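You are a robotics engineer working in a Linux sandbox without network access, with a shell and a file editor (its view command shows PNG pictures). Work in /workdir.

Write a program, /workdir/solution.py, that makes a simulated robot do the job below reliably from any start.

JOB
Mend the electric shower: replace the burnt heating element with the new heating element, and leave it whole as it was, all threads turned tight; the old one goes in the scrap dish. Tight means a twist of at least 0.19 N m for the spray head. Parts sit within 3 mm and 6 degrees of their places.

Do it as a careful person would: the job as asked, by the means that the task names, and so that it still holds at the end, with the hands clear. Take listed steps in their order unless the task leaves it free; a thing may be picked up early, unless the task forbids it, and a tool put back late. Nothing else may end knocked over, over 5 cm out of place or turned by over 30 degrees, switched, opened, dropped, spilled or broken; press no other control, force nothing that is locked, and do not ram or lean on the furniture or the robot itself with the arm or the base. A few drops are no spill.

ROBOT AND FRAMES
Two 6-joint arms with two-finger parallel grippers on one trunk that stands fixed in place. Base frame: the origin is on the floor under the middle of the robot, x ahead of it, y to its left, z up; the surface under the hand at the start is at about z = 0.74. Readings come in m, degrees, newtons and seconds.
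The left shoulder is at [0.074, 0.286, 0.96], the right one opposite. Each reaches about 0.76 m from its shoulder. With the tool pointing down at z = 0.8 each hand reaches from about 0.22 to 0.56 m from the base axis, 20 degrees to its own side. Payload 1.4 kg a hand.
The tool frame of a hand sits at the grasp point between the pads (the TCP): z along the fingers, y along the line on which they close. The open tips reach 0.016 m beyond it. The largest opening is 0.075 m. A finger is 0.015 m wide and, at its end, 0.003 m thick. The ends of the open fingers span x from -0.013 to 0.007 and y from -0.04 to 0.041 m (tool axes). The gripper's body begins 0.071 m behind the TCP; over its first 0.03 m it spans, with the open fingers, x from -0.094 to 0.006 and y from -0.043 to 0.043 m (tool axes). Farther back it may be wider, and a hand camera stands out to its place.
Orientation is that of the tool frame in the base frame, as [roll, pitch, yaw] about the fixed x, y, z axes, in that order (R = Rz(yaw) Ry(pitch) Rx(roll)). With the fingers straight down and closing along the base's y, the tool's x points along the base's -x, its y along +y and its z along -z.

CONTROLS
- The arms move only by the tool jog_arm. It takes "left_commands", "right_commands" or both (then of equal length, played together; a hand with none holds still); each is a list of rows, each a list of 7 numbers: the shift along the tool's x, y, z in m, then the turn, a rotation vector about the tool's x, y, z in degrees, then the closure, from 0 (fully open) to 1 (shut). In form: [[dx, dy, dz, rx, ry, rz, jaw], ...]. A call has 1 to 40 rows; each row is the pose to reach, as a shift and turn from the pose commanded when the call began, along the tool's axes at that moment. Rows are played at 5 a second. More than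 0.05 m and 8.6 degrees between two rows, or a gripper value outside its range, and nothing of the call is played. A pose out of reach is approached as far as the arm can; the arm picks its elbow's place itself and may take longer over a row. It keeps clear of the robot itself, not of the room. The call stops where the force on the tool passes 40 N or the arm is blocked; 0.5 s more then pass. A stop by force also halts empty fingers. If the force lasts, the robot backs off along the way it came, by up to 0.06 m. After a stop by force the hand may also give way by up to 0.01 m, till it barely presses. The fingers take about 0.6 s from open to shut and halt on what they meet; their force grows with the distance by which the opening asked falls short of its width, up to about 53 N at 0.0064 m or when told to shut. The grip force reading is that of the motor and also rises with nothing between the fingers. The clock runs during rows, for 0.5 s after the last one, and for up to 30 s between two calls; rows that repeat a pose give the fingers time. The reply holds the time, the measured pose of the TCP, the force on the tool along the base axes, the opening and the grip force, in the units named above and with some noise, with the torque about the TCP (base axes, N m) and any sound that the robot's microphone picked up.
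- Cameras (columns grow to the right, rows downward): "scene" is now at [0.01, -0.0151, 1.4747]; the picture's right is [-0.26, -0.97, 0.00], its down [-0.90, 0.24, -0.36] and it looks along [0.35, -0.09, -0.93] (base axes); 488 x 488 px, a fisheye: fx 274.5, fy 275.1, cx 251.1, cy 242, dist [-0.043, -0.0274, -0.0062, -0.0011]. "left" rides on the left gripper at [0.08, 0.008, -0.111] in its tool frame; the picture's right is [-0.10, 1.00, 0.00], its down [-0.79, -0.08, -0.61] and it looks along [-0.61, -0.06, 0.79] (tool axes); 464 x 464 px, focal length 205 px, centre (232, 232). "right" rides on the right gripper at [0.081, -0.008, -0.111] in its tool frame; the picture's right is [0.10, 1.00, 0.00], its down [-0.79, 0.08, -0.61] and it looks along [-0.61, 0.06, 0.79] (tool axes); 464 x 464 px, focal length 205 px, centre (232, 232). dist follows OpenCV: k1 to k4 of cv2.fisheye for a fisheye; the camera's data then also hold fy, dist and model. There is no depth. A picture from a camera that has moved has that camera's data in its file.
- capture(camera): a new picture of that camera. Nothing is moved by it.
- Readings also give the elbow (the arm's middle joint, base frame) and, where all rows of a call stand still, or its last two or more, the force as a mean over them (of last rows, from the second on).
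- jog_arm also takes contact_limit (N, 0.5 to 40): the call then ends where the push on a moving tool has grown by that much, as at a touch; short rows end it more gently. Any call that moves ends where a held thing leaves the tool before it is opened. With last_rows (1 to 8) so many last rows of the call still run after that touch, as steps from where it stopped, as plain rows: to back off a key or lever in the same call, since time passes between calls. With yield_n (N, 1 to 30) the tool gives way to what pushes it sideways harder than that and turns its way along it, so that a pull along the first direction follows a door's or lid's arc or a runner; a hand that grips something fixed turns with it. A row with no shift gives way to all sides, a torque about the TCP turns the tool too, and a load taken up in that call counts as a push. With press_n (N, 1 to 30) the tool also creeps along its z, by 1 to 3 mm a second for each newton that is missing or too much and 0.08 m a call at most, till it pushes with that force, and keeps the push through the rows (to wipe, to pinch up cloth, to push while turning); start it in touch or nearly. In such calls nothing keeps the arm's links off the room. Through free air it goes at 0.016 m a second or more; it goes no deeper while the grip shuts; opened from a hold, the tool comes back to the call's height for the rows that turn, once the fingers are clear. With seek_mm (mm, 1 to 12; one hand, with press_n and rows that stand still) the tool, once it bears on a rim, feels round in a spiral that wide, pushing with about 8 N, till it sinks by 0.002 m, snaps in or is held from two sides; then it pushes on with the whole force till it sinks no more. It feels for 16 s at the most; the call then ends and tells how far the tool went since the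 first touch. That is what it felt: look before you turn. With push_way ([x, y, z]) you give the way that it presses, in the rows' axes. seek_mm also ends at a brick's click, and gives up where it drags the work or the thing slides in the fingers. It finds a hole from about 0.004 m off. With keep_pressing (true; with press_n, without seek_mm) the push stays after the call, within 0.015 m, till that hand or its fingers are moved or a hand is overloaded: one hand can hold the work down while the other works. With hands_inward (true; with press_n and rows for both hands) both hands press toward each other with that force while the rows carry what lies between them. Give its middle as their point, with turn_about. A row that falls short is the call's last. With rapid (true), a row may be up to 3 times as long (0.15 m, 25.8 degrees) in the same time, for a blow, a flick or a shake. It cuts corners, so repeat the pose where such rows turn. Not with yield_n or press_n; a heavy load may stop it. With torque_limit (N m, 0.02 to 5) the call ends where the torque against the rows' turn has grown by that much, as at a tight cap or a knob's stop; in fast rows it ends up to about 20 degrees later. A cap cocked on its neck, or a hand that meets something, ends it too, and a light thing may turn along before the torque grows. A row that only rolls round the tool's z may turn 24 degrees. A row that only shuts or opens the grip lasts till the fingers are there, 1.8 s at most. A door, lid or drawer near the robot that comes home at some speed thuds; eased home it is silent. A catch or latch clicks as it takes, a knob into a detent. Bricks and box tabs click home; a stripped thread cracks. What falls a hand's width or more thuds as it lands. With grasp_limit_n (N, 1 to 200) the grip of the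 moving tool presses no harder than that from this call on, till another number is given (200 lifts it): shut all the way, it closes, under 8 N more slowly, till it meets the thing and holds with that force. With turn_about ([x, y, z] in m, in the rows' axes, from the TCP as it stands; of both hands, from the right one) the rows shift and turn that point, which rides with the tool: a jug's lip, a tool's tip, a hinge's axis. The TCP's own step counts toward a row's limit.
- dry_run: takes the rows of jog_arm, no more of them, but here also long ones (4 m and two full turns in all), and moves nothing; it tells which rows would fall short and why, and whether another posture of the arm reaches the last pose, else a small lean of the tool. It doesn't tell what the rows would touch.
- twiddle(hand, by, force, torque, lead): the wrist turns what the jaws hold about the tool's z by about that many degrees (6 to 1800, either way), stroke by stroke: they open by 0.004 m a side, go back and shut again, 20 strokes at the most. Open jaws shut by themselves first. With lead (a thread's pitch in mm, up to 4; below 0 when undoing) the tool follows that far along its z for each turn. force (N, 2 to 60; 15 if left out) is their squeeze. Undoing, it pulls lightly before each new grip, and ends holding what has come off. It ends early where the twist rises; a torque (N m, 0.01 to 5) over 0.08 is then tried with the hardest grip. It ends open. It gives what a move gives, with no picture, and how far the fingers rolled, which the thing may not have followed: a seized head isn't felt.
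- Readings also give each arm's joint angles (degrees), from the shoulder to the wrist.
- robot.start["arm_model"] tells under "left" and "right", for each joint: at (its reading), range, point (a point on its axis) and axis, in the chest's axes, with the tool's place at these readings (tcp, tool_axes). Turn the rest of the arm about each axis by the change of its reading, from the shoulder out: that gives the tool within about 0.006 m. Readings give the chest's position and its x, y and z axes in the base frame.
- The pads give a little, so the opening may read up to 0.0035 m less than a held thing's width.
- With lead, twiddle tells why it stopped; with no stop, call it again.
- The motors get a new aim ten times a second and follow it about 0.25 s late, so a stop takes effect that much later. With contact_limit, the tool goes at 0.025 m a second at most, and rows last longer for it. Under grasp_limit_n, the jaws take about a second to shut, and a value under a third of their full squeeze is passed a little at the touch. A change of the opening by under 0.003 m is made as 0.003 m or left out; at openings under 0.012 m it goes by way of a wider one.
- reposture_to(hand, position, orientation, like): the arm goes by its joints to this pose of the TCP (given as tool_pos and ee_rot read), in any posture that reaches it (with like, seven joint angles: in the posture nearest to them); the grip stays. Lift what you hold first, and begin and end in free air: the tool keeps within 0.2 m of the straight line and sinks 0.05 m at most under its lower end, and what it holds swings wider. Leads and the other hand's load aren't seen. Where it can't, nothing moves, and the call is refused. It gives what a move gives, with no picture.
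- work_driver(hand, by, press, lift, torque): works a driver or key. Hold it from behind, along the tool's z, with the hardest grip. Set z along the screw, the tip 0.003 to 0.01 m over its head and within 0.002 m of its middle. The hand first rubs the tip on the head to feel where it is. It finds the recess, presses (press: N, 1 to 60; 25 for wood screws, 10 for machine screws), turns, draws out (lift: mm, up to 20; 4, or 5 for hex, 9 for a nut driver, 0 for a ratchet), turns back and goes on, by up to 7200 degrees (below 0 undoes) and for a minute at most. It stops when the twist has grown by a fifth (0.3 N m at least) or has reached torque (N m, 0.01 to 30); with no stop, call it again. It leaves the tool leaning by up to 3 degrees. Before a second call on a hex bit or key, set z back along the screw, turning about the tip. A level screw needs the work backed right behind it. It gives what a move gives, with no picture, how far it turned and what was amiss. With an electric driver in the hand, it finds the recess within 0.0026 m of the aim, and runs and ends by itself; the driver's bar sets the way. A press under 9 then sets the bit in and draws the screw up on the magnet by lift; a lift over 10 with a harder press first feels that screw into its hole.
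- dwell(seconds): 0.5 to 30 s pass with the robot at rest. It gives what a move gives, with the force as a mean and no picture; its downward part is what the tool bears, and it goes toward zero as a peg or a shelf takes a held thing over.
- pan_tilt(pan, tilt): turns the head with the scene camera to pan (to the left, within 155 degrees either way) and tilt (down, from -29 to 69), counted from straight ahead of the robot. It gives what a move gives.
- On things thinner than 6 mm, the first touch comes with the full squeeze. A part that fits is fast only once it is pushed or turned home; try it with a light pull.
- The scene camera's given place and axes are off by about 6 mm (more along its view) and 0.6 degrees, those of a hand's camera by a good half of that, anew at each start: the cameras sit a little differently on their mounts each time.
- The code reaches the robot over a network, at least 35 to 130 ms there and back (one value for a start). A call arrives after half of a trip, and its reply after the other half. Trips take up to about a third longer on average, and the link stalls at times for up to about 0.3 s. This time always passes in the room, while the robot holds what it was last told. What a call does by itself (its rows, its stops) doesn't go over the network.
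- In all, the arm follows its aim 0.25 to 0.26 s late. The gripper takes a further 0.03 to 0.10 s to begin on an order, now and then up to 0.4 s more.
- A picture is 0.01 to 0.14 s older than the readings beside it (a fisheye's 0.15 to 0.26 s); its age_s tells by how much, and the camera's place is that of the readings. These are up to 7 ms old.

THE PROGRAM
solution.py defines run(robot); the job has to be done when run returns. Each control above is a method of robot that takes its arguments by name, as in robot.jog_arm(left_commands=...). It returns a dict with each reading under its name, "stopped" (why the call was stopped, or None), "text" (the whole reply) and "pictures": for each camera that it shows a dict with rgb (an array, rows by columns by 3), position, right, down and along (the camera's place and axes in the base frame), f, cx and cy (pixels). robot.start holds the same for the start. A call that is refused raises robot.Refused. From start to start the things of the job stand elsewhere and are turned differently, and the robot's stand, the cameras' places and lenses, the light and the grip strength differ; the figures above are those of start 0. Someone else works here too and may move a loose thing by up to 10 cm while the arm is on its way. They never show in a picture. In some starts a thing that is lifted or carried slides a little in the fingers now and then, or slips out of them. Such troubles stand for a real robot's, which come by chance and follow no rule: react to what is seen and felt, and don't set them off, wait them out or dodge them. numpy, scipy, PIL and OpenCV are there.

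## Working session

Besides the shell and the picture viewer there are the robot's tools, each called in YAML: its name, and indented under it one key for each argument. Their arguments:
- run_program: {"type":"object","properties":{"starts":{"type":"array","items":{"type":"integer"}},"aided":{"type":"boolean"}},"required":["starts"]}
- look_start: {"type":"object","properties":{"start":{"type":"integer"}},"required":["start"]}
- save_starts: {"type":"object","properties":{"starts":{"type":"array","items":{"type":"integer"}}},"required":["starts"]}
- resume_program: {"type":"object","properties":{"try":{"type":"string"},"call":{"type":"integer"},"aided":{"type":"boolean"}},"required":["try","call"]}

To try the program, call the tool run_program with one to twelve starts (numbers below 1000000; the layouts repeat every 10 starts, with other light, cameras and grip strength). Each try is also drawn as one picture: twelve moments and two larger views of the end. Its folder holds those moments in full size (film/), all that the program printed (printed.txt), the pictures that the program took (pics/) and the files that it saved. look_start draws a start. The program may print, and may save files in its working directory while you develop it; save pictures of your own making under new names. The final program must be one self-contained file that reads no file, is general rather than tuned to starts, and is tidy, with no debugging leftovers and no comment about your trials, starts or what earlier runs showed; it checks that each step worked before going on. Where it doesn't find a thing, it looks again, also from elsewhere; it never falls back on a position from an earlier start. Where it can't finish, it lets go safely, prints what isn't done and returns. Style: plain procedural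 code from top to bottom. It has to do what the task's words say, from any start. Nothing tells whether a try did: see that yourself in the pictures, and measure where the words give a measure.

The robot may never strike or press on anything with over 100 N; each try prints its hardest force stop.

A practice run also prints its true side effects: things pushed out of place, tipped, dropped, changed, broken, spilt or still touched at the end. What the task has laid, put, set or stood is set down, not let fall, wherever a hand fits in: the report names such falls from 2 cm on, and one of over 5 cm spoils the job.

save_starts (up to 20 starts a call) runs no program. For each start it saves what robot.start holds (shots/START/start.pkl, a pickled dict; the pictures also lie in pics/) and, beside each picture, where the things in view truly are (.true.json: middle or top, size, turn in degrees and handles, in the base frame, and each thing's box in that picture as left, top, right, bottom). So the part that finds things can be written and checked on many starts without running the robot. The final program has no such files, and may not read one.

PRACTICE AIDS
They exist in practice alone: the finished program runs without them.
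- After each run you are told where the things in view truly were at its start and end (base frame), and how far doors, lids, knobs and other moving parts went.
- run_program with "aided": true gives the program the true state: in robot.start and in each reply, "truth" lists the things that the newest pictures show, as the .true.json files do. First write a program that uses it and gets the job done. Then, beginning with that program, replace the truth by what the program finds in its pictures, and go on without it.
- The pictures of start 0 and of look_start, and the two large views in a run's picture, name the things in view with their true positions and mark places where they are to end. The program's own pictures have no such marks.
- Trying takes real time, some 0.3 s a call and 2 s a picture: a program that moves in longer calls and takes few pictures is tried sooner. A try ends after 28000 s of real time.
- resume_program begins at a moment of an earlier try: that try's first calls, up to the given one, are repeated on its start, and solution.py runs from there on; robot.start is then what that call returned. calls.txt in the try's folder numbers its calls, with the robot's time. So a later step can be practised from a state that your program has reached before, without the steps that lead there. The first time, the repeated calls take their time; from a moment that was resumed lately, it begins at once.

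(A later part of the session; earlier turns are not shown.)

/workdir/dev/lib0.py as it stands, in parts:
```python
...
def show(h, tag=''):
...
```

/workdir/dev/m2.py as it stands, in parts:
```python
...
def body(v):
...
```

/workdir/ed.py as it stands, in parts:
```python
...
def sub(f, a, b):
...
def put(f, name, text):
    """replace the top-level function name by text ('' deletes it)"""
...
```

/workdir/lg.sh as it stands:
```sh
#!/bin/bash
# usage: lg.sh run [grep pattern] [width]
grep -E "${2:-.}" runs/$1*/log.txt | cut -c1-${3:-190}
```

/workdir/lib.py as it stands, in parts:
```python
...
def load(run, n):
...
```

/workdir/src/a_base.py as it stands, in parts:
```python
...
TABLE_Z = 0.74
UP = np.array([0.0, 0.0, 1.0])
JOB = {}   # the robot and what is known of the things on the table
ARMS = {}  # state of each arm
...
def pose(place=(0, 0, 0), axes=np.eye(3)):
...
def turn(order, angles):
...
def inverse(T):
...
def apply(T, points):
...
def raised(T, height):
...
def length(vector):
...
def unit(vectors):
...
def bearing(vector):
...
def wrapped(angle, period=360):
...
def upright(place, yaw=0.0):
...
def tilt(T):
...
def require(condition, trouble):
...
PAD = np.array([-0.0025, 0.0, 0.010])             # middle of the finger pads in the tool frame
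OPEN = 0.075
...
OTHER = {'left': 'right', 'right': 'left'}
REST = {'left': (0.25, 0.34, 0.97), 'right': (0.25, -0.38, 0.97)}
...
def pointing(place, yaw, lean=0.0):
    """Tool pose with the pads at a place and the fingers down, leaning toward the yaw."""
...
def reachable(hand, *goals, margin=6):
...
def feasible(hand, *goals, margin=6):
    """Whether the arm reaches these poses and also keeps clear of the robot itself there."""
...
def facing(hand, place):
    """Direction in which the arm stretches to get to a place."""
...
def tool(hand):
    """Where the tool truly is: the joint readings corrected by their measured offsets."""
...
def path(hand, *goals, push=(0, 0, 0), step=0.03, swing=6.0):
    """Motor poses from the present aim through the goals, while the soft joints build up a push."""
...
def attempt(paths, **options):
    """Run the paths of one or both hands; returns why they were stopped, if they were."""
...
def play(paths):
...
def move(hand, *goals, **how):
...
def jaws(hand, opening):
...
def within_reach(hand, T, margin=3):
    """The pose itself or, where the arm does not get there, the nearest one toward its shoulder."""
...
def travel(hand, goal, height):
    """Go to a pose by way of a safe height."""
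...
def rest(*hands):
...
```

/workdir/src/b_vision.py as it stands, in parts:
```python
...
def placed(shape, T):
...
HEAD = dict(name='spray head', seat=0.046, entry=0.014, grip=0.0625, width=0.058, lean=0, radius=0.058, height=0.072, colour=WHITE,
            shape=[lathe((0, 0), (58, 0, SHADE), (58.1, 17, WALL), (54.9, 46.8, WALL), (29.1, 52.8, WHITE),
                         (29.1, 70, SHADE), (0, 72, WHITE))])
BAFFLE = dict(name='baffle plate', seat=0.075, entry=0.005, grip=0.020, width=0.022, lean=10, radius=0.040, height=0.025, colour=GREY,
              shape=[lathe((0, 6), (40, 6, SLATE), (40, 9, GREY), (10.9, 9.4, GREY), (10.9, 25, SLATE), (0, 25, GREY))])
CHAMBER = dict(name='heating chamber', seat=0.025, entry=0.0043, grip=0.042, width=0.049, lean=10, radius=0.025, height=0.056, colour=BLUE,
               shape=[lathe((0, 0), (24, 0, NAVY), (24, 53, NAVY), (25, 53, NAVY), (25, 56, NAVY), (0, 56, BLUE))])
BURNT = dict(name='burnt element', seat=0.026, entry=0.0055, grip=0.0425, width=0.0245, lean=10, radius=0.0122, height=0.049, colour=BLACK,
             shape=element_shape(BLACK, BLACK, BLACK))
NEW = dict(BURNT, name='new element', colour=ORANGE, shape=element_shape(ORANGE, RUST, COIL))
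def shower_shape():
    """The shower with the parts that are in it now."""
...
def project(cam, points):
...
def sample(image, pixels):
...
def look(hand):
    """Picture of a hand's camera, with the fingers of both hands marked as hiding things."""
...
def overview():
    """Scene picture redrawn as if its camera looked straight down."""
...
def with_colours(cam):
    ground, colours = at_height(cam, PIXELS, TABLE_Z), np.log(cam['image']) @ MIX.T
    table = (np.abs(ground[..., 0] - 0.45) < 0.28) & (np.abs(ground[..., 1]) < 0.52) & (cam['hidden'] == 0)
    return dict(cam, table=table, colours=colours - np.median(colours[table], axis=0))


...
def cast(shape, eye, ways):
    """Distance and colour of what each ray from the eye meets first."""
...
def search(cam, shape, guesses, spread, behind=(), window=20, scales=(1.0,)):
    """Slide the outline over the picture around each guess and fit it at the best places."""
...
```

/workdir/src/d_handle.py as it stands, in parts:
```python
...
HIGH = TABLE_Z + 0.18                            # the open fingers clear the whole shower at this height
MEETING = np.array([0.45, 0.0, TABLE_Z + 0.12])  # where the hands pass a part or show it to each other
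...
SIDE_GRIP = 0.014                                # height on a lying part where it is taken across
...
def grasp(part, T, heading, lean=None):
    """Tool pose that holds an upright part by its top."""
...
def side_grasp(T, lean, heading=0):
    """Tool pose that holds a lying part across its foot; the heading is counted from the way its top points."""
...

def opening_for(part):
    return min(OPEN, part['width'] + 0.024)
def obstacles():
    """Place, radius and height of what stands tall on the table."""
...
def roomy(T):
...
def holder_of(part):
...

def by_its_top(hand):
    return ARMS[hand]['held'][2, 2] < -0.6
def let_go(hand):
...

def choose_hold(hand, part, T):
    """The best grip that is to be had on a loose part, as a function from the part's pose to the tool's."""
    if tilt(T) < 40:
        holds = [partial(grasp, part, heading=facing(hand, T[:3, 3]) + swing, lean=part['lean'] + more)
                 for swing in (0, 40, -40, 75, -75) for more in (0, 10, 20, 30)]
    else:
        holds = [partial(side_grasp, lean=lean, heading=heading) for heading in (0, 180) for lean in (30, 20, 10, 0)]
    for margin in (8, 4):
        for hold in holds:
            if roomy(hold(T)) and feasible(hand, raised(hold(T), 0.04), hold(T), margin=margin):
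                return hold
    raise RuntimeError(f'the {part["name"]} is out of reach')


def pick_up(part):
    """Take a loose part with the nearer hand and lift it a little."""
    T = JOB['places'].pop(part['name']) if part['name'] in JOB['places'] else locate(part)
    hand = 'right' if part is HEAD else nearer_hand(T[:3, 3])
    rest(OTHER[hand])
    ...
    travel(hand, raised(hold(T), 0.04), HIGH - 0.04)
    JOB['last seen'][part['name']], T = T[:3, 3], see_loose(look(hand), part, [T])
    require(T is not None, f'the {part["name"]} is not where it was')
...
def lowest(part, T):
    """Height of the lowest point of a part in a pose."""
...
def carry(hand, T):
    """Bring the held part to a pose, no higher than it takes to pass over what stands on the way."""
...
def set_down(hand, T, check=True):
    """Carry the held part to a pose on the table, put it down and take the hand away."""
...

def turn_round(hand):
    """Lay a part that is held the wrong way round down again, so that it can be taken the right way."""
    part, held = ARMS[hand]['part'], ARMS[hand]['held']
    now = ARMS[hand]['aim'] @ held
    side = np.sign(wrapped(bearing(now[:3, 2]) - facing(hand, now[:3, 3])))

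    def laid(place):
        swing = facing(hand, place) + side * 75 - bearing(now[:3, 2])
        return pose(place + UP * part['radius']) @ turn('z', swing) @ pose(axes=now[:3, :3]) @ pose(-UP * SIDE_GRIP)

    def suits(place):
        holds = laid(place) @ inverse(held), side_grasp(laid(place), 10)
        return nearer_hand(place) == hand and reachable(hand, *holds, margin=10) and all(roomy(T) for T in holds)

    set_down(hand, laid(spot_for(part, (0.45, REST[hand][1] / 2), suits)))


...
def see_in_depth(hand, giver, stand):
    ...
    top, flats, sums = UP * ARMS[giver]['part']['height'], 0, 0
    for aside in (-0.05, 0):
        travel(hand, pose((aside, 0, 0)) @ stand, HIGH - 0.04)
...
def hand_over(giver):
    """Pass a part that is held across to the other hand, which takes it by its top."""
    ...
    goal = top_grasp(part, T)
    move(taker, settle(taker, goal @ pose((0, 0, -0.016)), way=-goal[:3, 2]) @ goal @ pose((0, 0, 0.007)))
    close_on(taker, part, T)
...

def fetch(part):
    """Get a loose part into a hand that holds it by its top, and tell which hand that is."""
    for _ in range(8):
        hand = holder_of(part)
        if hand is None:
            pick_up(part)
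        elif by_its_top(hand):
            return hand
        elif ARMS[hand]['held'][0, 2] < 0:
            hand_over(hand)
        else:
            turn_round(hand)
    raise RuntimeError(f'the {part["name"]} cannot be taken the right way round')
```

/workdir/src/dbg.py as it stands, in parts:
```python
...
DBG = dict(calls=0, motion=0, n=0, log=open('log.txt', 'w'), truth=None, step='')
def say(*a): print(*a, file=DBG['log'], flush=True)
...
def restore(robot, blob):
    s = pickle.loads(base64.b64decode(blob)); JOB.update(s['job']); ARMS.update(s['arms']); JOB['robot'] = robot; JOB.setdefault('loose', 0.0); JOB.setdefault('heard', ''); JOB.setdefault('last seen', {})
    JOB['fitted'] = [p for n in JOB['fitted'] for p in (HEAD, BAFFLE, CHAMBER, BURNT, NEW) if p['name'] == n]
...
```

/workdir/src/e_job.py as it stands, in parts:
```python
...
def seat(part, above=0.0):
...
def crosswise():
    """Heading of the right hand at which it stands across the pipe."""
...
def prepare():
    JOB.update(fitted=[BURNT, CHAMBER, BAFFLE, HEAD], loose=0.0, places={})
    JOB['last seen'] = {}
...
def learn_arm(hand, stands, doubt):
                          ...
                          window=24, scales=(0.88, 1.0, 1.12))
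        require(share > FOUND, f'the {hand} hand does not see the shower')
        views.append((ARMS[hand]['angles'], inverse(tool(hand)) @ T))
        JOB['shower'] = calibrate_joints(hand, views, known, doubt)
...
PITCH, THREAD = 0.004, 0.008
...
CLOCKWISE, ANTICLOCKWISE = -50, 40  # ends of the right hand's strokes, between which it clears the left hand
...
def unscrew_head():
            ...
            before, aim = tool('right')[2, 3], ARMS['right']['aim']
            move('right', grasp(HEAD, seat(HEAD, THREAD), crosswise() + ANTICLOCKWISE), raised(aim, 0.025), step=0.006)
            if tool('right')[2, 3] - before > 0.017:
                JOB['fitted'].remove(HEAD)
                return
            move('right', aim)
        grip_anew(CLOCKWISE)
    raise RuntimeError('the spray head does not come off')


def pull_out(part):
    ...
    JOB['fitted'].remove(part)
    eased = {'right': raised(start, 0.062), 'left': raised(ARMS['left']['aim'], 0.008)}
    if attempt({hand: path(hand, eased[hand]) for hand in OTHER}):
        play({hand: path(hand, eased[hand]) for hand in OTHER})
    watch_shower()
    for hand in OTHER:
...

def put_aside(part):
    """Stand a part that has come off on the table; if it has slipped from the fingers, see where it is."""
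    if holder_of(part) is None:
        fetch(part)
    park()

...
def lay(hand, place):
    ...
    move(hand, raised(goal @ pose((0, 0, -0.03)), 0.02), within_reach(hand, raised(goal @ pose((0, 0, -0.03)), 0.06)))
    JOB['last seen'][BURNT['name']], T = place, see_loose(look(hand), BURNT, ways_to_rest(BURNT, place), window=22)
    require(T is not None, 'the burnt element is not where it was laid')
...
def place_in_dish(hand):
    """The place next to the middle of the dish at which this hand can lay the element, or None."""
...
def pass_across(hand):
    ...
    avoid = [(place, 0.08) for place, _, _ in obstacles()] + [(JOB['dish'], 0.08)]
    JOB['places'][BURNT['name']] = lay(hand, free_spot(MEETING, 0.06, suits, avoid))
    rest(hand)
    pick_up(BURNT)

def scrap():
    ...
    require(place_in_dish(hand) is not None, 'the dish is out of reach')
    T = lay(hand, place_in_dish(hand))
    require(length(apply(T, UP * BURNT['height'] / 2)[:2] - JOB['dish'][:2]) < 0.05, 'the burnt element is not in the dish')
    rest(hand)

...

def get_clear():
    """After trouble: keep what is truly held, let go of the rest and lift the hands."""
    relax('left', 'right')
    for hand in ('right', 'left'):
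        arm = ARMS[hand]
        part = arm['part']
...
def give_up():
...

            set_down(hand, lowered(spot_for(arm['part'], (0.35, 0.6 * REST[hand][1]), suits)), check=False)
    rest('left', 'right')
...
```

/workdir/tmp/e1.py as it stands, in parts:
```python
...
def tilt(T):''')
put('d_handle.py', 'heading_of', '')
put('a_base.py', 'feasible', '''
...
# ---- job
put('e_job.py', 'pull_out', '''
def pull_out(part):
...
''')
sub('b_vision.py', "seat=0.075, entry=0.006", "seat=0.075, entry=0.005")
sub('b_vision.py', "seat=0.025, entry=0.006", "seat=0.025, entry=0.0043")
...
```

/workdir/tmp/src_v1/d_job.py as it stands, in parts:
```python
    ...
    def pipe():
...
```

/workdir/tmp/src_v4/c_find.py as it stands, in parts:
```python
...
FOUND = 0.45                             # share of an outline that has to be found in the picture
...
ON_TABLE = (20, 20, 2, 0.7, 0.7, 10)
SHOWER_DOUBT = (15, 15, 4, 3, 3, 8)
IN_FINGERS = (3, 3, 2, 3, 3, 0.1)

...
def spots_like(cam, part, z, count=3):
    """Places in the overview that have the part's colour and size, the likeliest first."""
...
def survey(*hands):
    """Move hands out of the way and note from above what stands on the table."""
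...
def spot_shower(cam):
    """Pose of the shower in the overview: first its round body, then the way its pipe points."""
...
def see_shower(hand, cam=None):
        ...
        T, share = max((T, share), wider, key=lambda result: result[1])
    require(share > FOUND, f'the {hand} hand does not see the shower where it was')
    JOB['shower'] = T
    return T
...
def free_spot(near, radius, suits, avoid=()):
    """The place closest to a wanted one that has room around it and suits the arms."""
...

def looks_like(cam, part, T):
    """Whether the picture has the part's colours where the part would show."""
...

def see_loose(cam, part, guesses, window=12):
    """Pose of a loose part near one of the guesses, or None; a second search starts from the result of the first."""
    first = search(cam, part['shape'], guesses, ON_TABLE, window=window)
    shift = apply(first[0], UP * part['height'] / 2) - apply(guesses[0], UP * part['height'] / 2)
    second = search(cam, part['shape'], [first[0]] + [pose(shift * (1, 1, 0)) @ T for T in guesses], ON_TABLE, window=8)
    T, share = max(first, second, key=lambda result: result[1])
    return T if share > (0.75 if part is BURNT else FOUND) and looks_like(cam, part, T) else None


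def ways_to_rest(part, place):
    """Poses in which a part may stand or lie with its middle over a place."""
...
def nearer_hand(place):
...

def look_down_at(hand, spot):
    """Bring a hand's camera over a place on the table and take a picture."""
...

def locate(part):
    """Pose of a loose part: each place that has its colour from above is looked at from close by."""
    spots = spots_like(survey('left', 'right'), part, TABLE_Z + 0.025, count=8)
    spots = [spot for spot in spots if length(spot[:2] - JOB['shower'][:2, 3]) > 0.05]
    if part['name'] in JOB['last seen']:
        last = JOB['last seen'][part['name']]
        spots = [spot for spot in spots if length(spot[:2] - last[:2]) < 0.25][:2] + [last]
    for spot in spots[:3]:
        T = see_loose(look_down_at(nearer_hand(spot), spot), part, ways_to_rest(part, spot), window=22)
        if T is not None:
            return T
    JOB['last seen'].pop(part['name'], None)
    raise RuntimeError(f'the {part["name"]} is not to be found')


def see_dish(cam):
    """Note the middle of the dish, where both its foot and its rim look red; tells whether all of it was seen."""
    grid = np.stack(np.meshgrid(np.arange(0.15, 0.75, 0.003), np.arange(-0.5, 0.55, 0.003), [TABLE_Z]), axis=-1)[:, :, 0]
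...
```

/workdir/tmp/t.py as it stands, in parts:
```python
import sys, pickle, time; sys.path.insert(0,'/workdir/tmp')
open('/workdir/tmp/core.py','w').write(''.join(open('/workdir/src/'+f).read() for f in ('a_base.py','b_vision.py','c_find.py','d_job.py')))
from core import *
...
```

View /workdir/tmp/m.png

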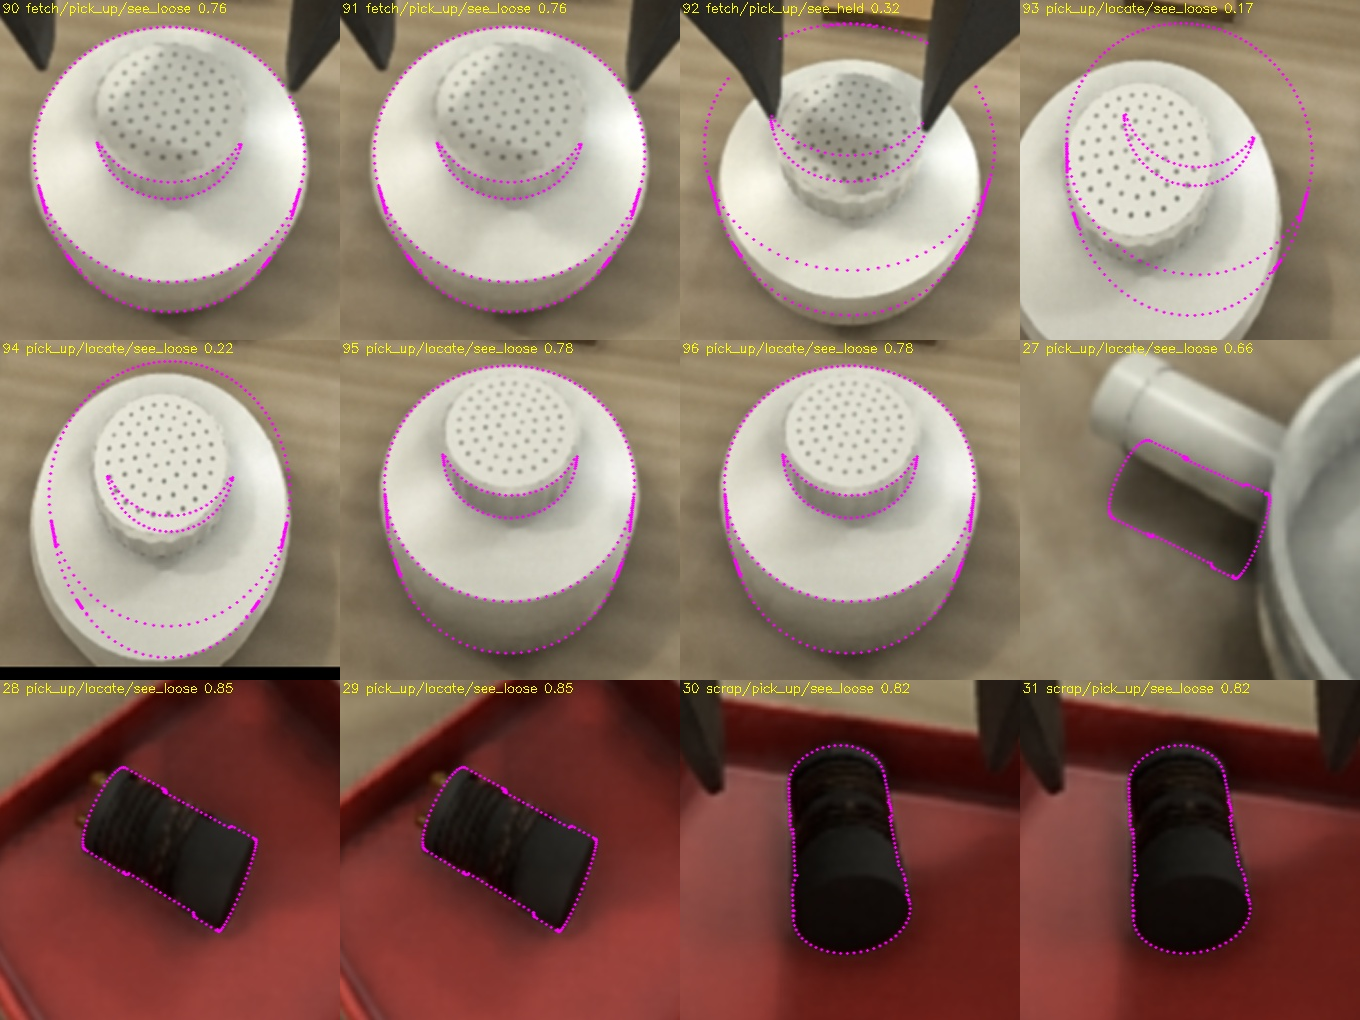

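```bash
cd /workdir && for s in 11 18; do grep -E "hand_over|crossing|held (bef|aft)" runs/043_start$s/log.txt | grep -vE "travel|settle" | cut -c1-175; echo; done; awk '/^== 4r2 /,/^== 4r3 /' runs/043_start14/log.txt | grep -B8 TROUBLE | cut -c1-190
cat > tmp/x4.py <<'E'
def experiment():
    rest('left', 'right')
    holds = [(0, 10), (0, 0), (0, -15), (0,-30), (40, 0), (-40, 0), (75, 25), (-75, 25), (100, 20), (-100, 20), (0, 25), (0, 40)]
    real = DBG['log']; 
    for y in (-0.45, -0.35, -0.27, -0.2, -0.13, -0.06, 0.02):
        line = ''
        for x in (0.16, 0.19, 0.22, 0.25, 0.28, 0.5, 0.56, 0.62):
            T = upright((x, y, TABLE_Z)); DBG['log'] = open('/dev/null', 'w')
            ok = ''
            for k, (s, l) in enumerate(holds):
                G = grasp(CHAMBER, T, facing('right', T[:3, 3]) + s, l)
                if feasible('right', raised(G, 0.04), G, margin=4):
                    ok += 'abcdefghijkl'[k]
                    if len(ok) > 2: break
            line += f'{x}:{ok:4s}'; DBG['log'] = real
        say('MAP', y, line)
E
python3 mk.py from=043_start15:10 first=99 exp=tmp/x4.py
```

```text
  #189 t293 fetch/hand_over/carry r n19 p[463.  -1. 871.] lag[-0.3  1.4 -4.3][-0.6  0.3 -0.3] F[-0.4, -0.1, -0.4] T[-0.07, 0.03, -0.01] w0.0237 
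  #190 t294 fetch/hand_over/jaws l n1 p[255.  346.  983.9] lag[-1.  -0.6  0.6][-0.2  0.  -0.1] F[-0.9, -0.3, -0.4] T[0.0, 0.0, 0.01] w0.0486 
v34 fetch/hand_over/see_held share 0.75 [449.7 -11.5 849.6] yaw91.7 tilt[ 1.  49.9]
v35 hand_over/see_in_depth/see_offered share 0.61 [449.2 -33.  847.2] yaw92.3 tilt[ 2.1 48.5]
v36 hand_over/see_in_depth/see_offered share 0.62 [450.9  -9.6 850.1] yaw92.1 tilt[ 1.6 49.9]
   crossing [ -1.3 -23.2   1.3]
  #198 t304 fit_part/fetch/hand_over l n1 p[466.4  18.  867.2] lag[-2.   1.8  3.8][-0.2  0.3 -0.1] F[-1.3, 0.6, 1.0] T[-0.02, 0.04, -0.01] w0.0486 
  #200 t310 hand_over/let_go/jaws r n1 p[466.9  -4.7 871. ] lag[ 3.6 -2.3 -4.3][-1.1  0.2 -1.2] F[-0.2, 0.8, -0.2] T[-0.04, 0.0, -0.03] w0.0483 
  #201 t311 fit_part/fetch/hand_over r n2 p[462.3 -54.9 899.8] lag[-1.8  1.1 -3.9][-0.3  0.3  0.2] F[0.9, 1.2, -1.6] T[-0.02, -0.01, -0.02] w0.0483 
   held before [-1.4  1.6  3. ]
v37 fetch/hand_over/see_held share 0.52 [448.3 -29.1 851.1] yaw92.7 tilt[ 1.6 48.4]
   held after [-2.5  0.3 -0.2]

  #236 t333 fetch/hand_over/carry r n11 p[465.6   2.5 878. ] lag[ 2.4 -2.5  1.4][-0.4 -0.1 -0.2] F[3.1, 1.1, 0.4] T[-0.07, 0.0, -0.02] w0.0234 
  #237 t334 fetch/hand_over/jaws l n1 p[248.6 345.3 982.1] lag[-1.6 -1.5 -0.4][-0.2 -0.3  0.3] F[-0.1, -0.1, -0.8] T[0.03, 0.01, -0.01] w0.049 
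v41 fetch/hand_over/see_held share 0.66 [452.4 -15.6 855.3] yaw85.1 tilt[-1.2 49.9]
v42 hand_over/see_in_depth/see_offered share 0.69 [450.6 -21.6 853.7] yaw85.7 tilt[-0.3 50.3]
v43 hand_over/see_in_depth/see_offered share 0.62 [454.  -22.2 855.9] yaw85.2 tilt[-0.9 50.5]
   crossing [  0.1 -11.1   1.1]
  #245 t342 fit_part/fetch/hand_over l n1 p[469.8  22.2 870.7] lag[-0.1  2.2  2.3][-0.2 -0.2  0.2] F[-0.5, -0.5, 1.5] T[0.01, 0.04, 0.01] w0.049 
  #252 t354 fetch/hand_over/carry r n2 p[465.1   3.3 880.9] lag[ 1.9 -1.7  4.3][ 0.2 -0.5 -0.3] F[1.5, 0.2, 0.8] T[-0.05, 0.0, 0.02] w0.0234 
  #253 t355 fetch/hand_over/jaws l n1 p[468.2  51.8 891.6] lag[-0.7  1.2 -4.2][0.3 0.2 0.3] F[0.7, 0.1, -0.2] T[0.01, -0.04, 0.02] w0.0485 
v44 fetch/hand_over/see_held share 0.62 [452.  -13.4 858.2] yaw86.0 tilt[-0.9 50.1]
v45 hand_over/see_in_depth/see_offered share 0.70 [454.6 -33.  857.4] yaw87.5 tilt[ 0.6 49.2]
v46 hand_over/see_in_depth/see_offered share 0.61 [452.4 -39.6 858.9] yaw87.0 tilt[ 0.1 49.1]
   crossing [ 0.1 17.3 -3.4]
  #264 t363 fit_part/fetch/hand_over l n1 p[467.7  32.3 873.3] lag[-1.3  1.6  2. ][-0.2 -0.1  0.2] F[-2.0, 0.9, 0.1] T[0.03, 0.03, -0.04] w0.0485 
  #266 t365 hand_over/let_go/jaws r n1 p[464.2   3.2 879.5] lag[ 1.  -1.8  2.9][ 0.1 -0.2 -0.1] F[-0.1, -0.1, 0.2] T[-0.02, 0.03, 0.0] w0.0485 
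  #267 t366 fit_part/fetch/hand_over r n2 p[462.7 -35.3 918.6] lag[-1.1 -0.8 -4. ][-0.4  0.4 -0.2] F[0.7, 0.1, -1.2] T[-0.02, -0.04, -0.04] w0.0485 
   held before [-0.4 -0.1  3.2]
v47 fetch/hand_over/see_held share 0.68 [452.1 -26.9 859.8] yaw88.5 tilt[ 0.6 48.6]
   held after [-6.7 -0.   6.1]

  #119 t201 take_off_head/unscrew_head/grip_seated r n1 p[399.1 -47.1 868.3] lag[-0.1  0.8  3.1][ 0.2 -0.4  0. ] F[-1.0, -1.9, -0.4] T[0.01, 0.0, 0.01] w0.0748 
  #120 t202 close_on/grip/jaws r n1 p[399.  -46.7 867.9] lag[-0.2  1.2  2.7][ 0.3 -0.1  0.1] F[-0.2, 0.3, 1.4] T[0.17, -0.04, 0.05] w0.0565 
  #121 t204 take_off_head/unscrew_head/stroke r n7 p[409.9 -43.5 869.1] lag[ 8.8  3.4 -1. ][  2.   -1.3 -10.9] F[5.0, 3.3, 1.2] T[0.14, 0.17, -1.65] w0.057 
  #122 t206 take_off_head/unscrew_head r n6 p[401.  -48.5 884.7] lag[ 0.3 -1.5 -7.8][-0.   0.4 -0.8] F[-0.4, -0.1, -1.4] T[0.02, -0.01, -0.02] w0.0568 
  #123 t207 take_off_head/unscrew_head r n1 p[400.8 -48.3 873.8] lag[-0.1 -1.4  6.4][ 0.2  0.1 -0.8] F[1.6, 1.2, 4.9] T[-0.15, -0.11, -0.03] w0.0568 
  #124 t208 unscrew_head/grip_anew/jaws r n1 p[400.8 -48.9 873.5] lag[-0.1 -2.   6.1][ 0.1  0.1 -0.4] F[0.3, 1.3, 1.1] T[-0.04, 0.02, -0.05] w0.0748 
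  #125 t211 unscrew_head/grip_anew/stroke r n13 p[413.9 -55.4 871.7] lag[ 16.4 -10.8   3.3][-2.  -3.4  0.2] F[3.4, -2.3, 1.2] T[-0.05, 0.0, 0.18] w0.0748 
  #126 t212 grip_anew/grip/jaws r n1 p[406.7 -52.6 872.3] lag[ 9.2 -8.   3.9][-1.3 -1.9 -0.3] F[1.2, -0.9, 0.2] T[-0.1, 0.02, 0.01] w0.0 
TROUBLE take off the spray head the fingers missed the spray head
resume 043_start15 call 224
```

resume_program:
  try: "043_start15"
  call: 224
  aided: true

```text
start 15: the program ran to its end; ended at 358 s after 251 calls; force stops 0; side effects: none; picture: runs/044_start15/film.png
truly, at the start (base frame, m): electric shower middle [0.493, -0.101, 0.77], turned -110.0 degrees; new heating element middle [0.497, -0.357, 0.771], turned -100.0 degrees; spray head middle [0.487, -0.117, 0.822], turned -110.0 degrees; scrap dish top [0.505, 0.119, 0.744], turned -93.0 degrees; card holder middle [0.497, -0.357, 0.747], turned -100.0 degrees; scrap dish middle [0.505, 0.119, 0.752], turned -93.0 degrees
truly, at the end (base frame, m): electric shower middle [0.381, -0.023, 0.77], turned -76.0 degrees; baffle plate middle [0.292, -0.424, 0.752], turned -118.0 degrees; new heating element middle [0.385, -0.04, 0.791], turned -76.0 degrees; heating chamber middle [0.256, -0.152, 0.768], turned -53.0 degrees; spray head middle [0.323, -0.271, 0.776], turned -8.0 degrees; burnt heating element middle [0.51, 0.131, 0.757], turned -47.0 degrees; scrap dish top [0.505, 0.119, 0.744], turned -93.0 degrees; card holder middle [0.494, -0.357, 0.747], turned -100.0 degrees; scrap dish middle [0.505, 0.119, 0.752], turned -93.0 degrees
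truly, parts that move: kitchen light switch slides from 0 (shut) to 4 (open) mm: -0 at the start, -0 to -0 on the way, -0 at the end
The shower is mended.
```

```bash
cd /workdir && ./lg.sh 044_start15 "^MAP"; ls runs/043_start15/pics | grep scene | tr '\n' ' '; python3 - <<'E'
import cv2,glob,numpy as np
fs=[sorted(glob.glob(f'/workdir/runs/043_start{s}/pics/*scene.png'))[k] for s,k in ((15,1),(16,1),(13,2),(18,2))]
cv2.imwrite('/workdir/tmp/m.png',np.vstack([np.hstack([cv2.resize(cv2.imread(f)[110:400,60:460],None,fx=1.6,fy=1.6) for f in fs[i:i+2]]) for i in (0,2)]))
E
```

```text
MAP -0.45 0.16:bcd 0.19:abc 0.22:abc 0.25:abc 0.28:abc 0.5:abe 0.56:agh 0.62:kl  
MAP -0.35 0.16:    0.19:cde 0.22:cde 0.25:abc 0.28:abc 0.5:abe 0.56:agh 0.62:kl  
MAP -0.27 0.16:    0.19:cd  0.22:cde 0.25:abc 0.28:abc 0.5:abe 0.56:agh 0.62:kl  
MAP -0.2 0.16:    0.19:cd  0.22:bcd 0.25:abc 0.28:abc 0.5:abe 0.56:agh 0.62:kl  
MAP -0.13 0.16:    0.19:df  0.22:abc 0.25:abc 0.28:abc 0.5:abe 0.56:ghk 0.62:kl  
MAP -0.06 0.16:    0.19:f   0.22:abc 0.25:abc 0.28:abc 0.5:agh 0.56:kl  0.62:l   
MAP 0.02 0.16:    0.19:f   0.22:abc 0.25:abc 0.28:abc 0.5:kl  0.56:kl  0.62:l   
000_scene.json 000_scene.png 012_scene.json 012_scene.png 206_scene.json 206_scene.png 215_scene.json 215_scene.png 272_scene.json 272_scene.png 314_scene.json 314_scene.png 356_scene.json 356_scene.png 
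```

View /workdir/tmp/m.png

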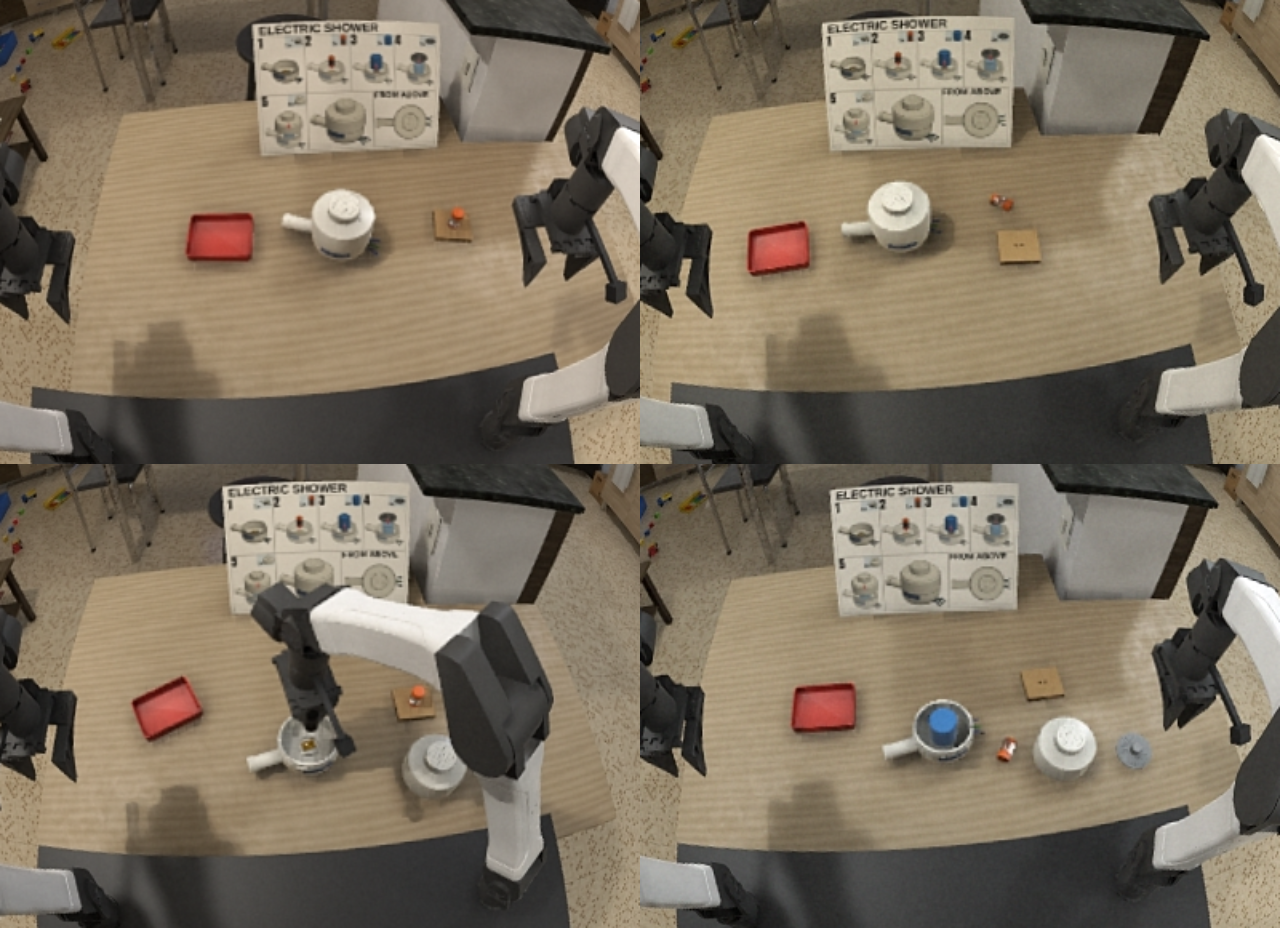

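```bash
cd /workdir && cat > tmp/e2.py <<'E'
from ed import *
# ---- finding
sub('b_vision.py', "(np.abs(ground[..., 1]) < 0.52)", "(np.abs(ground[..., 1] + 0.04) < 0.56)")
sub('c_find.py', "IN_FINGERS = ", "ASKEW = (15, 15, 6, 12, 12, 10)\nIN_FINGERS = ")
sub('c_find.py', '''    require(share > FOUND, f'the {hand} hand does not see the shower where it was')
''', '''    JOB['lost'] = share < FOUND
    require(not JOB['lost'], f'the {hand} hand does not see the shower where it was')
''')
put('c_find.py', 'looks_like', '''
def looks_like(cam, part, T, behind):
    """Whether the picture has the part's colours where the part would show."""
    eye, spread = cam['at'][:3, 3], np.linspace(-0.7, 0.7, 5) * part['radius']
    points = apply(T, [(x, y, z) for x in spread for y in spread for z in np.linspace(0.3, 0.9, 4) * part['height']])
    depth, expected = cast(placed(part['shape'], T), eye, unit(points - eye))
    shown = depth < cast(behind, eye, unit(points - eye))[0]
    seen = sample(with_colours(cam)['colours'], project(cam, points))
    return shown.any() and (np.abs((seen - expected)[shown].mean(axis=0)) < (0.5, 0.5, 0.3)).all()


def middle_of(part, T):
    return apply(T, UP * part['height'] / 2)


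def on_shower(part, T):
    return length(middle_of(part, T)[:2] - JOB['shower'][:2, 3]) < 0.06 and middle_of(part, T)[2] > TABLE_Z + 0.03


def can_roll(part):
    return part['radius'] < part['height'] / 2
''')
put('c_find.py', 'see_loose', '''
def see_loose(cam, part, guesses, window=12):
    """Pose of a loose part near one of the guesses, or None; a second search starts from the result of the first."""
    doubt, behind = (ASKEW, placed(shower_shape(), JOB['shower'])) if on_shower(part, guesses[0]) else (ON_TABLE, [])
    first = search(cam, part['shape'], guesses, doubt, behind, window)
    shift = (middle_of(part, first[0]) - middle_of(part, guesses[0])) * (1, 1, 0)
    second = search(cam, part['shape'], [first[0]] + [pose(shift) @ T for T in guesses], doubt, behind, window=8)
    T, share = max(first, second, key=lambda result: result[1])
    return T if share > (0.72 if part is BURNT else FOUND) and looks_like(cam, part, T, behind) else None
''')
put('c_find.py', 'ways_to_rest', '''
def slanting(part, middle, slant, yaw):
    return pose(middle) @ turn('yz', (slant, yaw)) @ pose(-UP * part['height'] / 2)


def ways_to_rest(part, place):
    """Poses in which a part may stand or lie with its middle over a place."""
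    place = np.r_[place[:2], TABLE_Z]
    lying = [slanting(part, place + UP * part['radius'], 90, yaw) for yaw in range(0, 360, 20) if can_roll(part)]
    return [upright(place + UP * (0.007 if part is NEW else 0))] + lying


def ways_to_lean(part):
    """Poses in which a part that has fallen onto the shower may have come to rest there."""
    middle = apply(JOB['shower'], UP * (part['seat'] + part['height'] / 2))
    leaning = [slanting(part, middle - UP * 0.01 * (slant > 70), slant, yaw)
               for slant in ((25, 55, 85) if can_roll(part) else (20, 35)) for yaw in range(0, 360, 30)]
    return [slanting(part, middle + UP * part['entry'], 0, 0)] + leaning
''')
put('c_find.py', 'look_down_at', '''
def look_down_at(hand, spot, height=0.135):
    """Bring a hand's camera over a place on the table and take a picture."""
    rest(OTHER[hand])
    jaws(hand, OPEN)
    stands = [within_reach(hand, pointing(np.r_[spot[:2], TABLE_Z + height], facing(hand, spot) + swing, lean))
              for swing, lean in ((0, 15), (0, -10), (40, 15), (-40, 15), (75, 15), (-75, 15))]
    travel(hand, next((T for T in stands if feasible(hand, raised(T, 0.03), T, margin=3)), stands[0]), HIGH)
    return look(hand)


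def look_on_shower(part):
    """Pose of a part that has fallen onto the shower, or None."""
    cam = look_down_at('right', JOB['shower'][:3, 3], 0.16)
    if part is not HEAD:
        T, share = search(cam, shower_shape(), [JOB['shower']], SHOWER_DOUBT, window=14)
        JOB['shower'] = T if share > FOUND else JOB['shower']
    return see_loose(cam, part, ways_to_lean(part), window=22)
''')
put('c_find.py', 'locate', '''
def locate(part):
    """Pose of a loose part: each place that has its colour from above is looked at from close by."""
    spots = spots_like(survey('left', 'right'), part, TABLE_Z + 0.025, count=8)
    last = JOB['last seen'].pop(part['name'], None)
    spots = spots[:3] if last is None else [spot for spot in spots if length(spot[:2] - last[:2]) < 0.25][:2] + [last]
    beside = [spot for spot in spots if length(spot[:2] - JOB['shower'][:2, 3]) > 0.06]
    looks = [lambda spot=spot: see_loose(look_down_at(nearer_hand(spot), spot), part, ways_to_rest(part, spot), window=22)
             for spot in beside]
    fell_there = last is not None and length(last[:2] - JOB['shower'][:2, 3]) < 0.06
    looks.insert(0 if fell_there else len(looks), partial(look_on_shower, part))
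    for look_there in looks:
        T = look_there()
        if T is not None:
            return T
    raise RuntimeError(f'the {part["name"]} is not to be found')
''')
# ---- handling
sub('d_handle.py', '''def opening_for(part):''', '''def cross_grasp(part, T, lean, heading):
    """Tool pose that holds a part across its upper half from above, however it leans."""
    return pointing(apply(T, UP * 0.7 * part['height']), bearing(T[:3, 2]) + heading, lean)


def opening_for(part):''')
put('d_handle.py', 'by_its_top', '''
def lean_on(hand):
    """Angle between the fingers and the held part's axis; above zero with the camera toward the part's foot."""
    axis = ARMS[hand]['held'][:3, 2]
    return float(np.degrees(np.arctan2(-axis[0], -axis[2])))


def held_at(hand):
    """Height on the held part at which the pads are."""
    return apply(inverse(ARMS[hand]['held']), PAD)[2]
''')
put('d_handle.py', 'choose_hold', '''
def choose_hold(hand, part, T):
    """The best grip that is to be had on a loose part, as a function from the part's pose to the tool's."""
    if tilt(T) < 40:
        holds = [partial(grasp, part, heading=facing(hand, T[:3, 3]) + swing, lean=part['lean'] + more)
                 for mores in ((0, 10), (20, 30, -10, -20, -35)) for swing in (0, 40, -40, 75, -75) for more in mores]
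    elif on_shower(part, T):
        holds = [partial(cross_grasp, part, lean=lean, heading=heading) for lean in (0, 15) for heading in (180, 0)]
    else:
        holds = [partial(side_grasp, lean=lean, heading=heading)
                 for heading, leans in ((0, (30, 20, 10, 0)), (180, (30, 20, 10, 0, 40)), (0, (40, -15)), (180, (-15,)))
                 for lean in leans]
    for margin in (8, 4):
        for hold in holds:
            if roomy(hold(T)) and feasible(hand, raised(hold(T), 0.04), hold(T), margin=margin):
                return hold
    raise RuntimeError(f'the {part["name"]} is out of reach')
''')
sub('d_handle.py', "hand = 'right' if part is HEAD else nearer_hand(T[:3, 3])", "hand = 'right' if part is HEAD or on_shower(part, T) else nearer_hand(T[:3, 3])")
sub('d_handle.py', "    JOB['last seen'][part['name']], T = T[:3, 3], see_loose", "    JOB['last seen'][part['name']], T = middle_of(part, T), see_loose")
put('d_handle.py', 'spot_for', '''
def spot_for(hand, near, suits):
    """A free place for the held part, clear of the shower and of the way to its pipe."""
    avoid = [(place, radius + 0.015) for place, radius, _ in obstacles()]
    avoid += [(apply(JOB['shower'], (x, 0, 0)), 0.11) for x in (0.12, 0.22)]
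    return free_spot(np.array(near), ARMS[hand]['part']['radius'] + 0.04, suits, avoid)
''')
put('d_handle.py', 'park', '''
def park(hand):
    """Stand the held part on a free place of the table, well away from the robot's body."""
    held = ARMS[hand]['held']

    def standing(place):
        return upright(place, facing(hand, place) - heading_of(inverse(held)))

    def suits(place):
        return place[0] > 0.305 and reachable(hand, *(raised(standing(place), rise) @ inverse(held) for rise in (0, 0.06)))

    set_down(hand, standing(spot_for(hand, (0.32, 0.7 * REST[hand][1]), suits)))


def laid_at(hand, place, swing=0):
    """Pose, as flat as the hand can make it, in which the held part touches down to lie at a place; or None."""
    part, held, way = ARMS[hand]['part'], ARMS[hand]['held'], facing(hand, place) + swing
    for lean in sorted(range(-15, 51, 5), key=lambda lean: abs((pointing(place, way, lean) @ held)[2, 2]))[:4]:
        T = pointing(place, way, lean) @ held
        T = pose(place - 0.02 * unit(T[:3, 2] * (1, 1, 0)) + UP * (T[2, 3] - lowest(part, T)), T[:3, :3])
        if reachable(hand, T @ inverse(held), raised(T, 0.04) @ inverse(held), margin=4):
            return T
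    return None


def lay(hand, T):
    """Lay the held part down, take the hand away and see from above how the part has come to lie."""
    part, goal = ARMS[hand]['part'], T @ inverse(ARMS[hand]['held'])
    carry(hand, raised(T, 0.04))
    move(hand, goal, step=0.01)
    let_go(hand)
    place = JOB['last seen'][part['name']] = middle_of(part, T)
    clear = raised(goal @ pose((0, 0, -0.03)), 0.02)
    move(hand, within_reach(hand, clear), within_reach(hand, raised(clear, 0.04)))
    cam = look_down_at(hand, place)
    T = see_loose(cam, part, ways_to_rest(part, place), window=22)
    require(T is not None, f'the {part["name"]} is not where it was laid')
    JOB['places'][part['name']] = T
    return cam
''')
put('d_handle.py', 'turn_round', '''
def turn_round(hand):
    """Lay a part that is held the wrong way down again, so that it can be taken across its foot."""
    part, held = ARMS[hand]['part'], ARMS[hand]['held']

    def laid(place):
        for swing in (0, 100, -100):
            T = laid_at(hand, place, swing) if nearer_hand(place) == hand else None
            if T is not None and roomy(T @ inverse(held)):
                take = side_grasp(slanting(part, place + UP * part['radius'], 90, bearing(T[:3, 2])), 10)
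                if roomy(take) and reachable(hand, take, raised(take, 0.04), margin=10):
                    return T
        return None

    lay(hand, laid(spot_for(hand, (0.45, REST[hand][1] / 2), lambda place: laid(place) is not None)))
''')
sub('d_handle.py', "for aside in (-0.05, 0):", "for aside in (-0.06, 0.02):")
sub('d_handle.py', "goal @ pose((0, 0, 0.007)))", "goal @ pose((0, 0, 0.003)))")
put('d_handle.py', 'fetch', '''
def fetch(part):
    """Get a loose part into a hand that holds it by its top, and tell which hand that is."""
    for _ in range(9):
        hand = holder_of(part)
        if hand is None:
            pick_up(part)
            continue
        lean = lean_on(hand)
        say('   lean', lean, held_at(hand) * 1000)
        if -6 < lean - part['lean'] < (36 if part is NEW else 16):
            return hand
        if abs(lean) < 50 and part['width'] != NEW['width']:
            park(hand)
        elif 45 < lean < 110 and held_at(hand) < SIDE_GRIP + 0.008:
            hand_over(hand)
        else:
            turn_round(hand)
    raise RuntimeError(f'the {part["name"]} cannot be taken the right way round')
''')
# ---- job
sub('e_job.py', "JOB.update(fitted=[BURNT, CHAMBER, BAFFLE, HEAD], loose=0.0, places={})", "JOB.update(fitted=[BURNT, CHAMBER, BAFFLE, HEAD], loose=0.0, lost=False, places={})")
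sub('e_job.py', '''        require(share > FOUND, f'the {hand} hand does not see the shower')
''', '''        JOB['lost'] = share < FOUND
        require(not JOB['lost'], f'the {hand} hand does not see the shower')
''')
sub('e_job.py', '''            move('right', grasp(HEAD, seat(HEAD, THREAD), crosswise() + ANTICLOCKWISE), raised(aim, 0.025), step=0.006)
            if tool('right')[2, 3] - before > 0.017:
                JOB['fitted'].remove(HEAD)
                return
''', '''            JOB['fitted'].remove(HEAD)
            move('right', grasp(HEAD, seat(HEAD, THREAD), crosswise() + ANTICLOCKWISE), raised(aim, 0.025), step=0.006)
            say('   rise', (tool('right')[2, 3] - before) * 1000)
            if tool('right')[2, 3] - before > 0.012:
                return
            JOB['fitted'].append(HEAD)
''')
sub('e_job.py', '''    eased = {'right': raised(start, 0.062), 'left': raised(ARMS['left']['aim'], 0.008)}
    if attempt({hand: path(hand, eased[hand]) for hand in OTHER}):
        play({hand: path(hand, eased[hand]) for hand in OTHER})
''', '''    above = raised(start, 0.062)
    goals = {'right': (above, pose(-0.13 * JOB['shower'][:3, 0]) @ above), 'left': (raised(ARMS['left']['aim'], 0.008),)}
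    ARMS['right'].update(aim=tool('right'), push=np.zeros(3))
    if attempt({hand: path(hand, *goals[hand]) for hand in OTHER}):
        play({hand: path(hand, *goals[hand]) for hand in OTHER})
''')
put('e_job.py', 'put_aside', '''
def put_aside(part):
    """Stand a part that has come off on the table; if it has slipped from the fingers, it is fetched first."""
    park(fetch(part))
''')
put('e_job.py', 'laid_at', '')
put('e_job.py', 'lay', '')
sub('e_job.py', '''    JOB['places'][BURNT['name']] = lay(hand, free_spot(MEETING, 0.06, suits, avoid))
    rest(hand)
''', '''    lay(hand, laid_at(hand, free_spot(MEETING, 0.06, suits, avoid)))
''')
sub('e_job.py', '''    T = lay(hand, place_in_dish(hand))
    require(length(apply(T, UP * BURNT['height'] / 2)[:2] - JOB['dish'][:2]) < 0.05, 'the burnt element is not in the dish')
''', '''    see_dish(with_colours(lay(hand, laid_at(hand, place_in_dish(hand)))))
    off = middle_of(BURNT, JOB['places'][BURNT['name']]) - JOB['dish']
    say('   off', off * 1000)
    require(length(off[:2]) < 0.055, 'the burnt element is not in the dish')
''')
sub('e_job.py', "spot_for(arm['part'], (0.35", "spot_for(hand, (0.35")
sub('e_job.py', '''                get_clear()
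            step()
''', '''                get_clear()
            if again and JOB['lost']:
                JOB.update(lost=False, shower=spot_shower(survey('left', 'right')))
            step()
''')
sub('dbg.py', "JOB.setdefault('last seen', {})", "JOB.setdefault('last seen', {}); JOB.setdefault('lost', False)")
E
python3 - < tmp/e2.py && python3 mk.py && cat > tmp/t1.py <<'E'
from lib import *
import json
class R:
    def capture(s,camera): return {'pictures':{camera:s.pic}}
r=R(); JOB['robot']=r; JOB['loose']=0
for run,st in (('043_start15','10r2'),('043_start18','11r2'),('043_start18','5r2'),('043_start18','12r2'),('043_start19','8r2'),('043_start10','9'),('043_start11','9'),('043_start12','9'),('043_start16','9'),('037_start9','4r2'),('037_start9','11r2')):
    s=pickle.load(open(f'/workdir/runs/{run}/state_{st}.pkl','rb'))
    JOB['fitted']=[p for n in s['job']['fitted'] for p in (HEAD,BAFFLE,CHAMBER,BURNT,NEW) if p['name']==n]
    log=open(f'/workdir/runs/{run}/log.txt').read()
    fs=sorted(glob.glob(f'/workdir/runs/{run}/pics/*_scene.png'))
    calls=open(f'/workdir/runs/{run}/calls.txt').read().splitlines()
    sc=[int(l.split()[0].rstrip(':')) for l in calls if 'scene' in l]
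    k=next(i for i,c in enumerate(sc) if c>s['call'])
    f=fs[k+1]; d=json.load(open(f[:-3]+'json')); d['rgb']=cv2.imread(f)[:,:,::-1]; r.pic=d
    try:
        T=spot_shower(overview()); G=s['job']['shower']
        print(run,st,len(JOB['fitted']),(T[:2,3]-G[:2,3])*1000, round(wrapped(bearing(T[:3,0])-bearing(G[:3,0]))))
    except RuntimeError as e: print(run,st,e)
E
python3 - < tmp/t1.py
```

```text
Traceback (most recent call last):
  File "<stdin>", line 13, in <module>
StopIteration
```

```bash
cd /workdir && sed -n '9,13p' runs/043_start15/calls.txt | cut -c1-150; grep -c . runs/043_start15/calls.txt; grep -n "capture" runs/043_start15/calls.txt | sed -n '1,6p' | cut -c1-120; ls runs/043_start15/pics | grep png | head -12 | tr '\n' ' '
```

```text
9 8.8 s jog_arm
10 8.9 s capture
11 9.0 s capture
12 13.5 s jog_arm
13 13.6 s capture
362
4:4 5.4 s capture
6:6 6.5 s capture
8:8 7.8 s capture
10:10 8.9 s capture
11:11 9.0 s capture
13:13 13.6 s capture
000_left.png 000_right.png 000_scene.png 005_left.png 007_left.png 009_right.png 011_right.png 012_scene.png 014_right.png 017_right.png 019_right.png 022_right.png 
```

```bash
cd /workdir && python3 - <<'E'
s=open('/workdir/tmp/t1.py').read()
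a=s.index("    calls=open"); b=s.index("d=json")
s=s[:a]+"    f=next(f for f in fs if int(f.split('/')[-1][:3])>s['call']+1); "+s[b:]
open('/workdir/tmp/t1.py','w').write(s)
E
python3 - < tmp/t1.py
```

```text
043_start15 10r2 the shower is not to be seen
043_start18 11r2 the shower is not to be seen
043_start18 5r2 the shower is not to be seen
043_start18 12r2 the shower is not to be seen
043_start19 8r2 the shower is not to be seen
043_start10 9 the shower is not to be seen
043_start11 9 the shower is not to be seen
043_start12 9 the shower is not to be seen
043_start16 9 the shower is not to be seen
037_start9 4r2 the shower is not to be seen
037_start9 11r2 the shower is not to be seen
```

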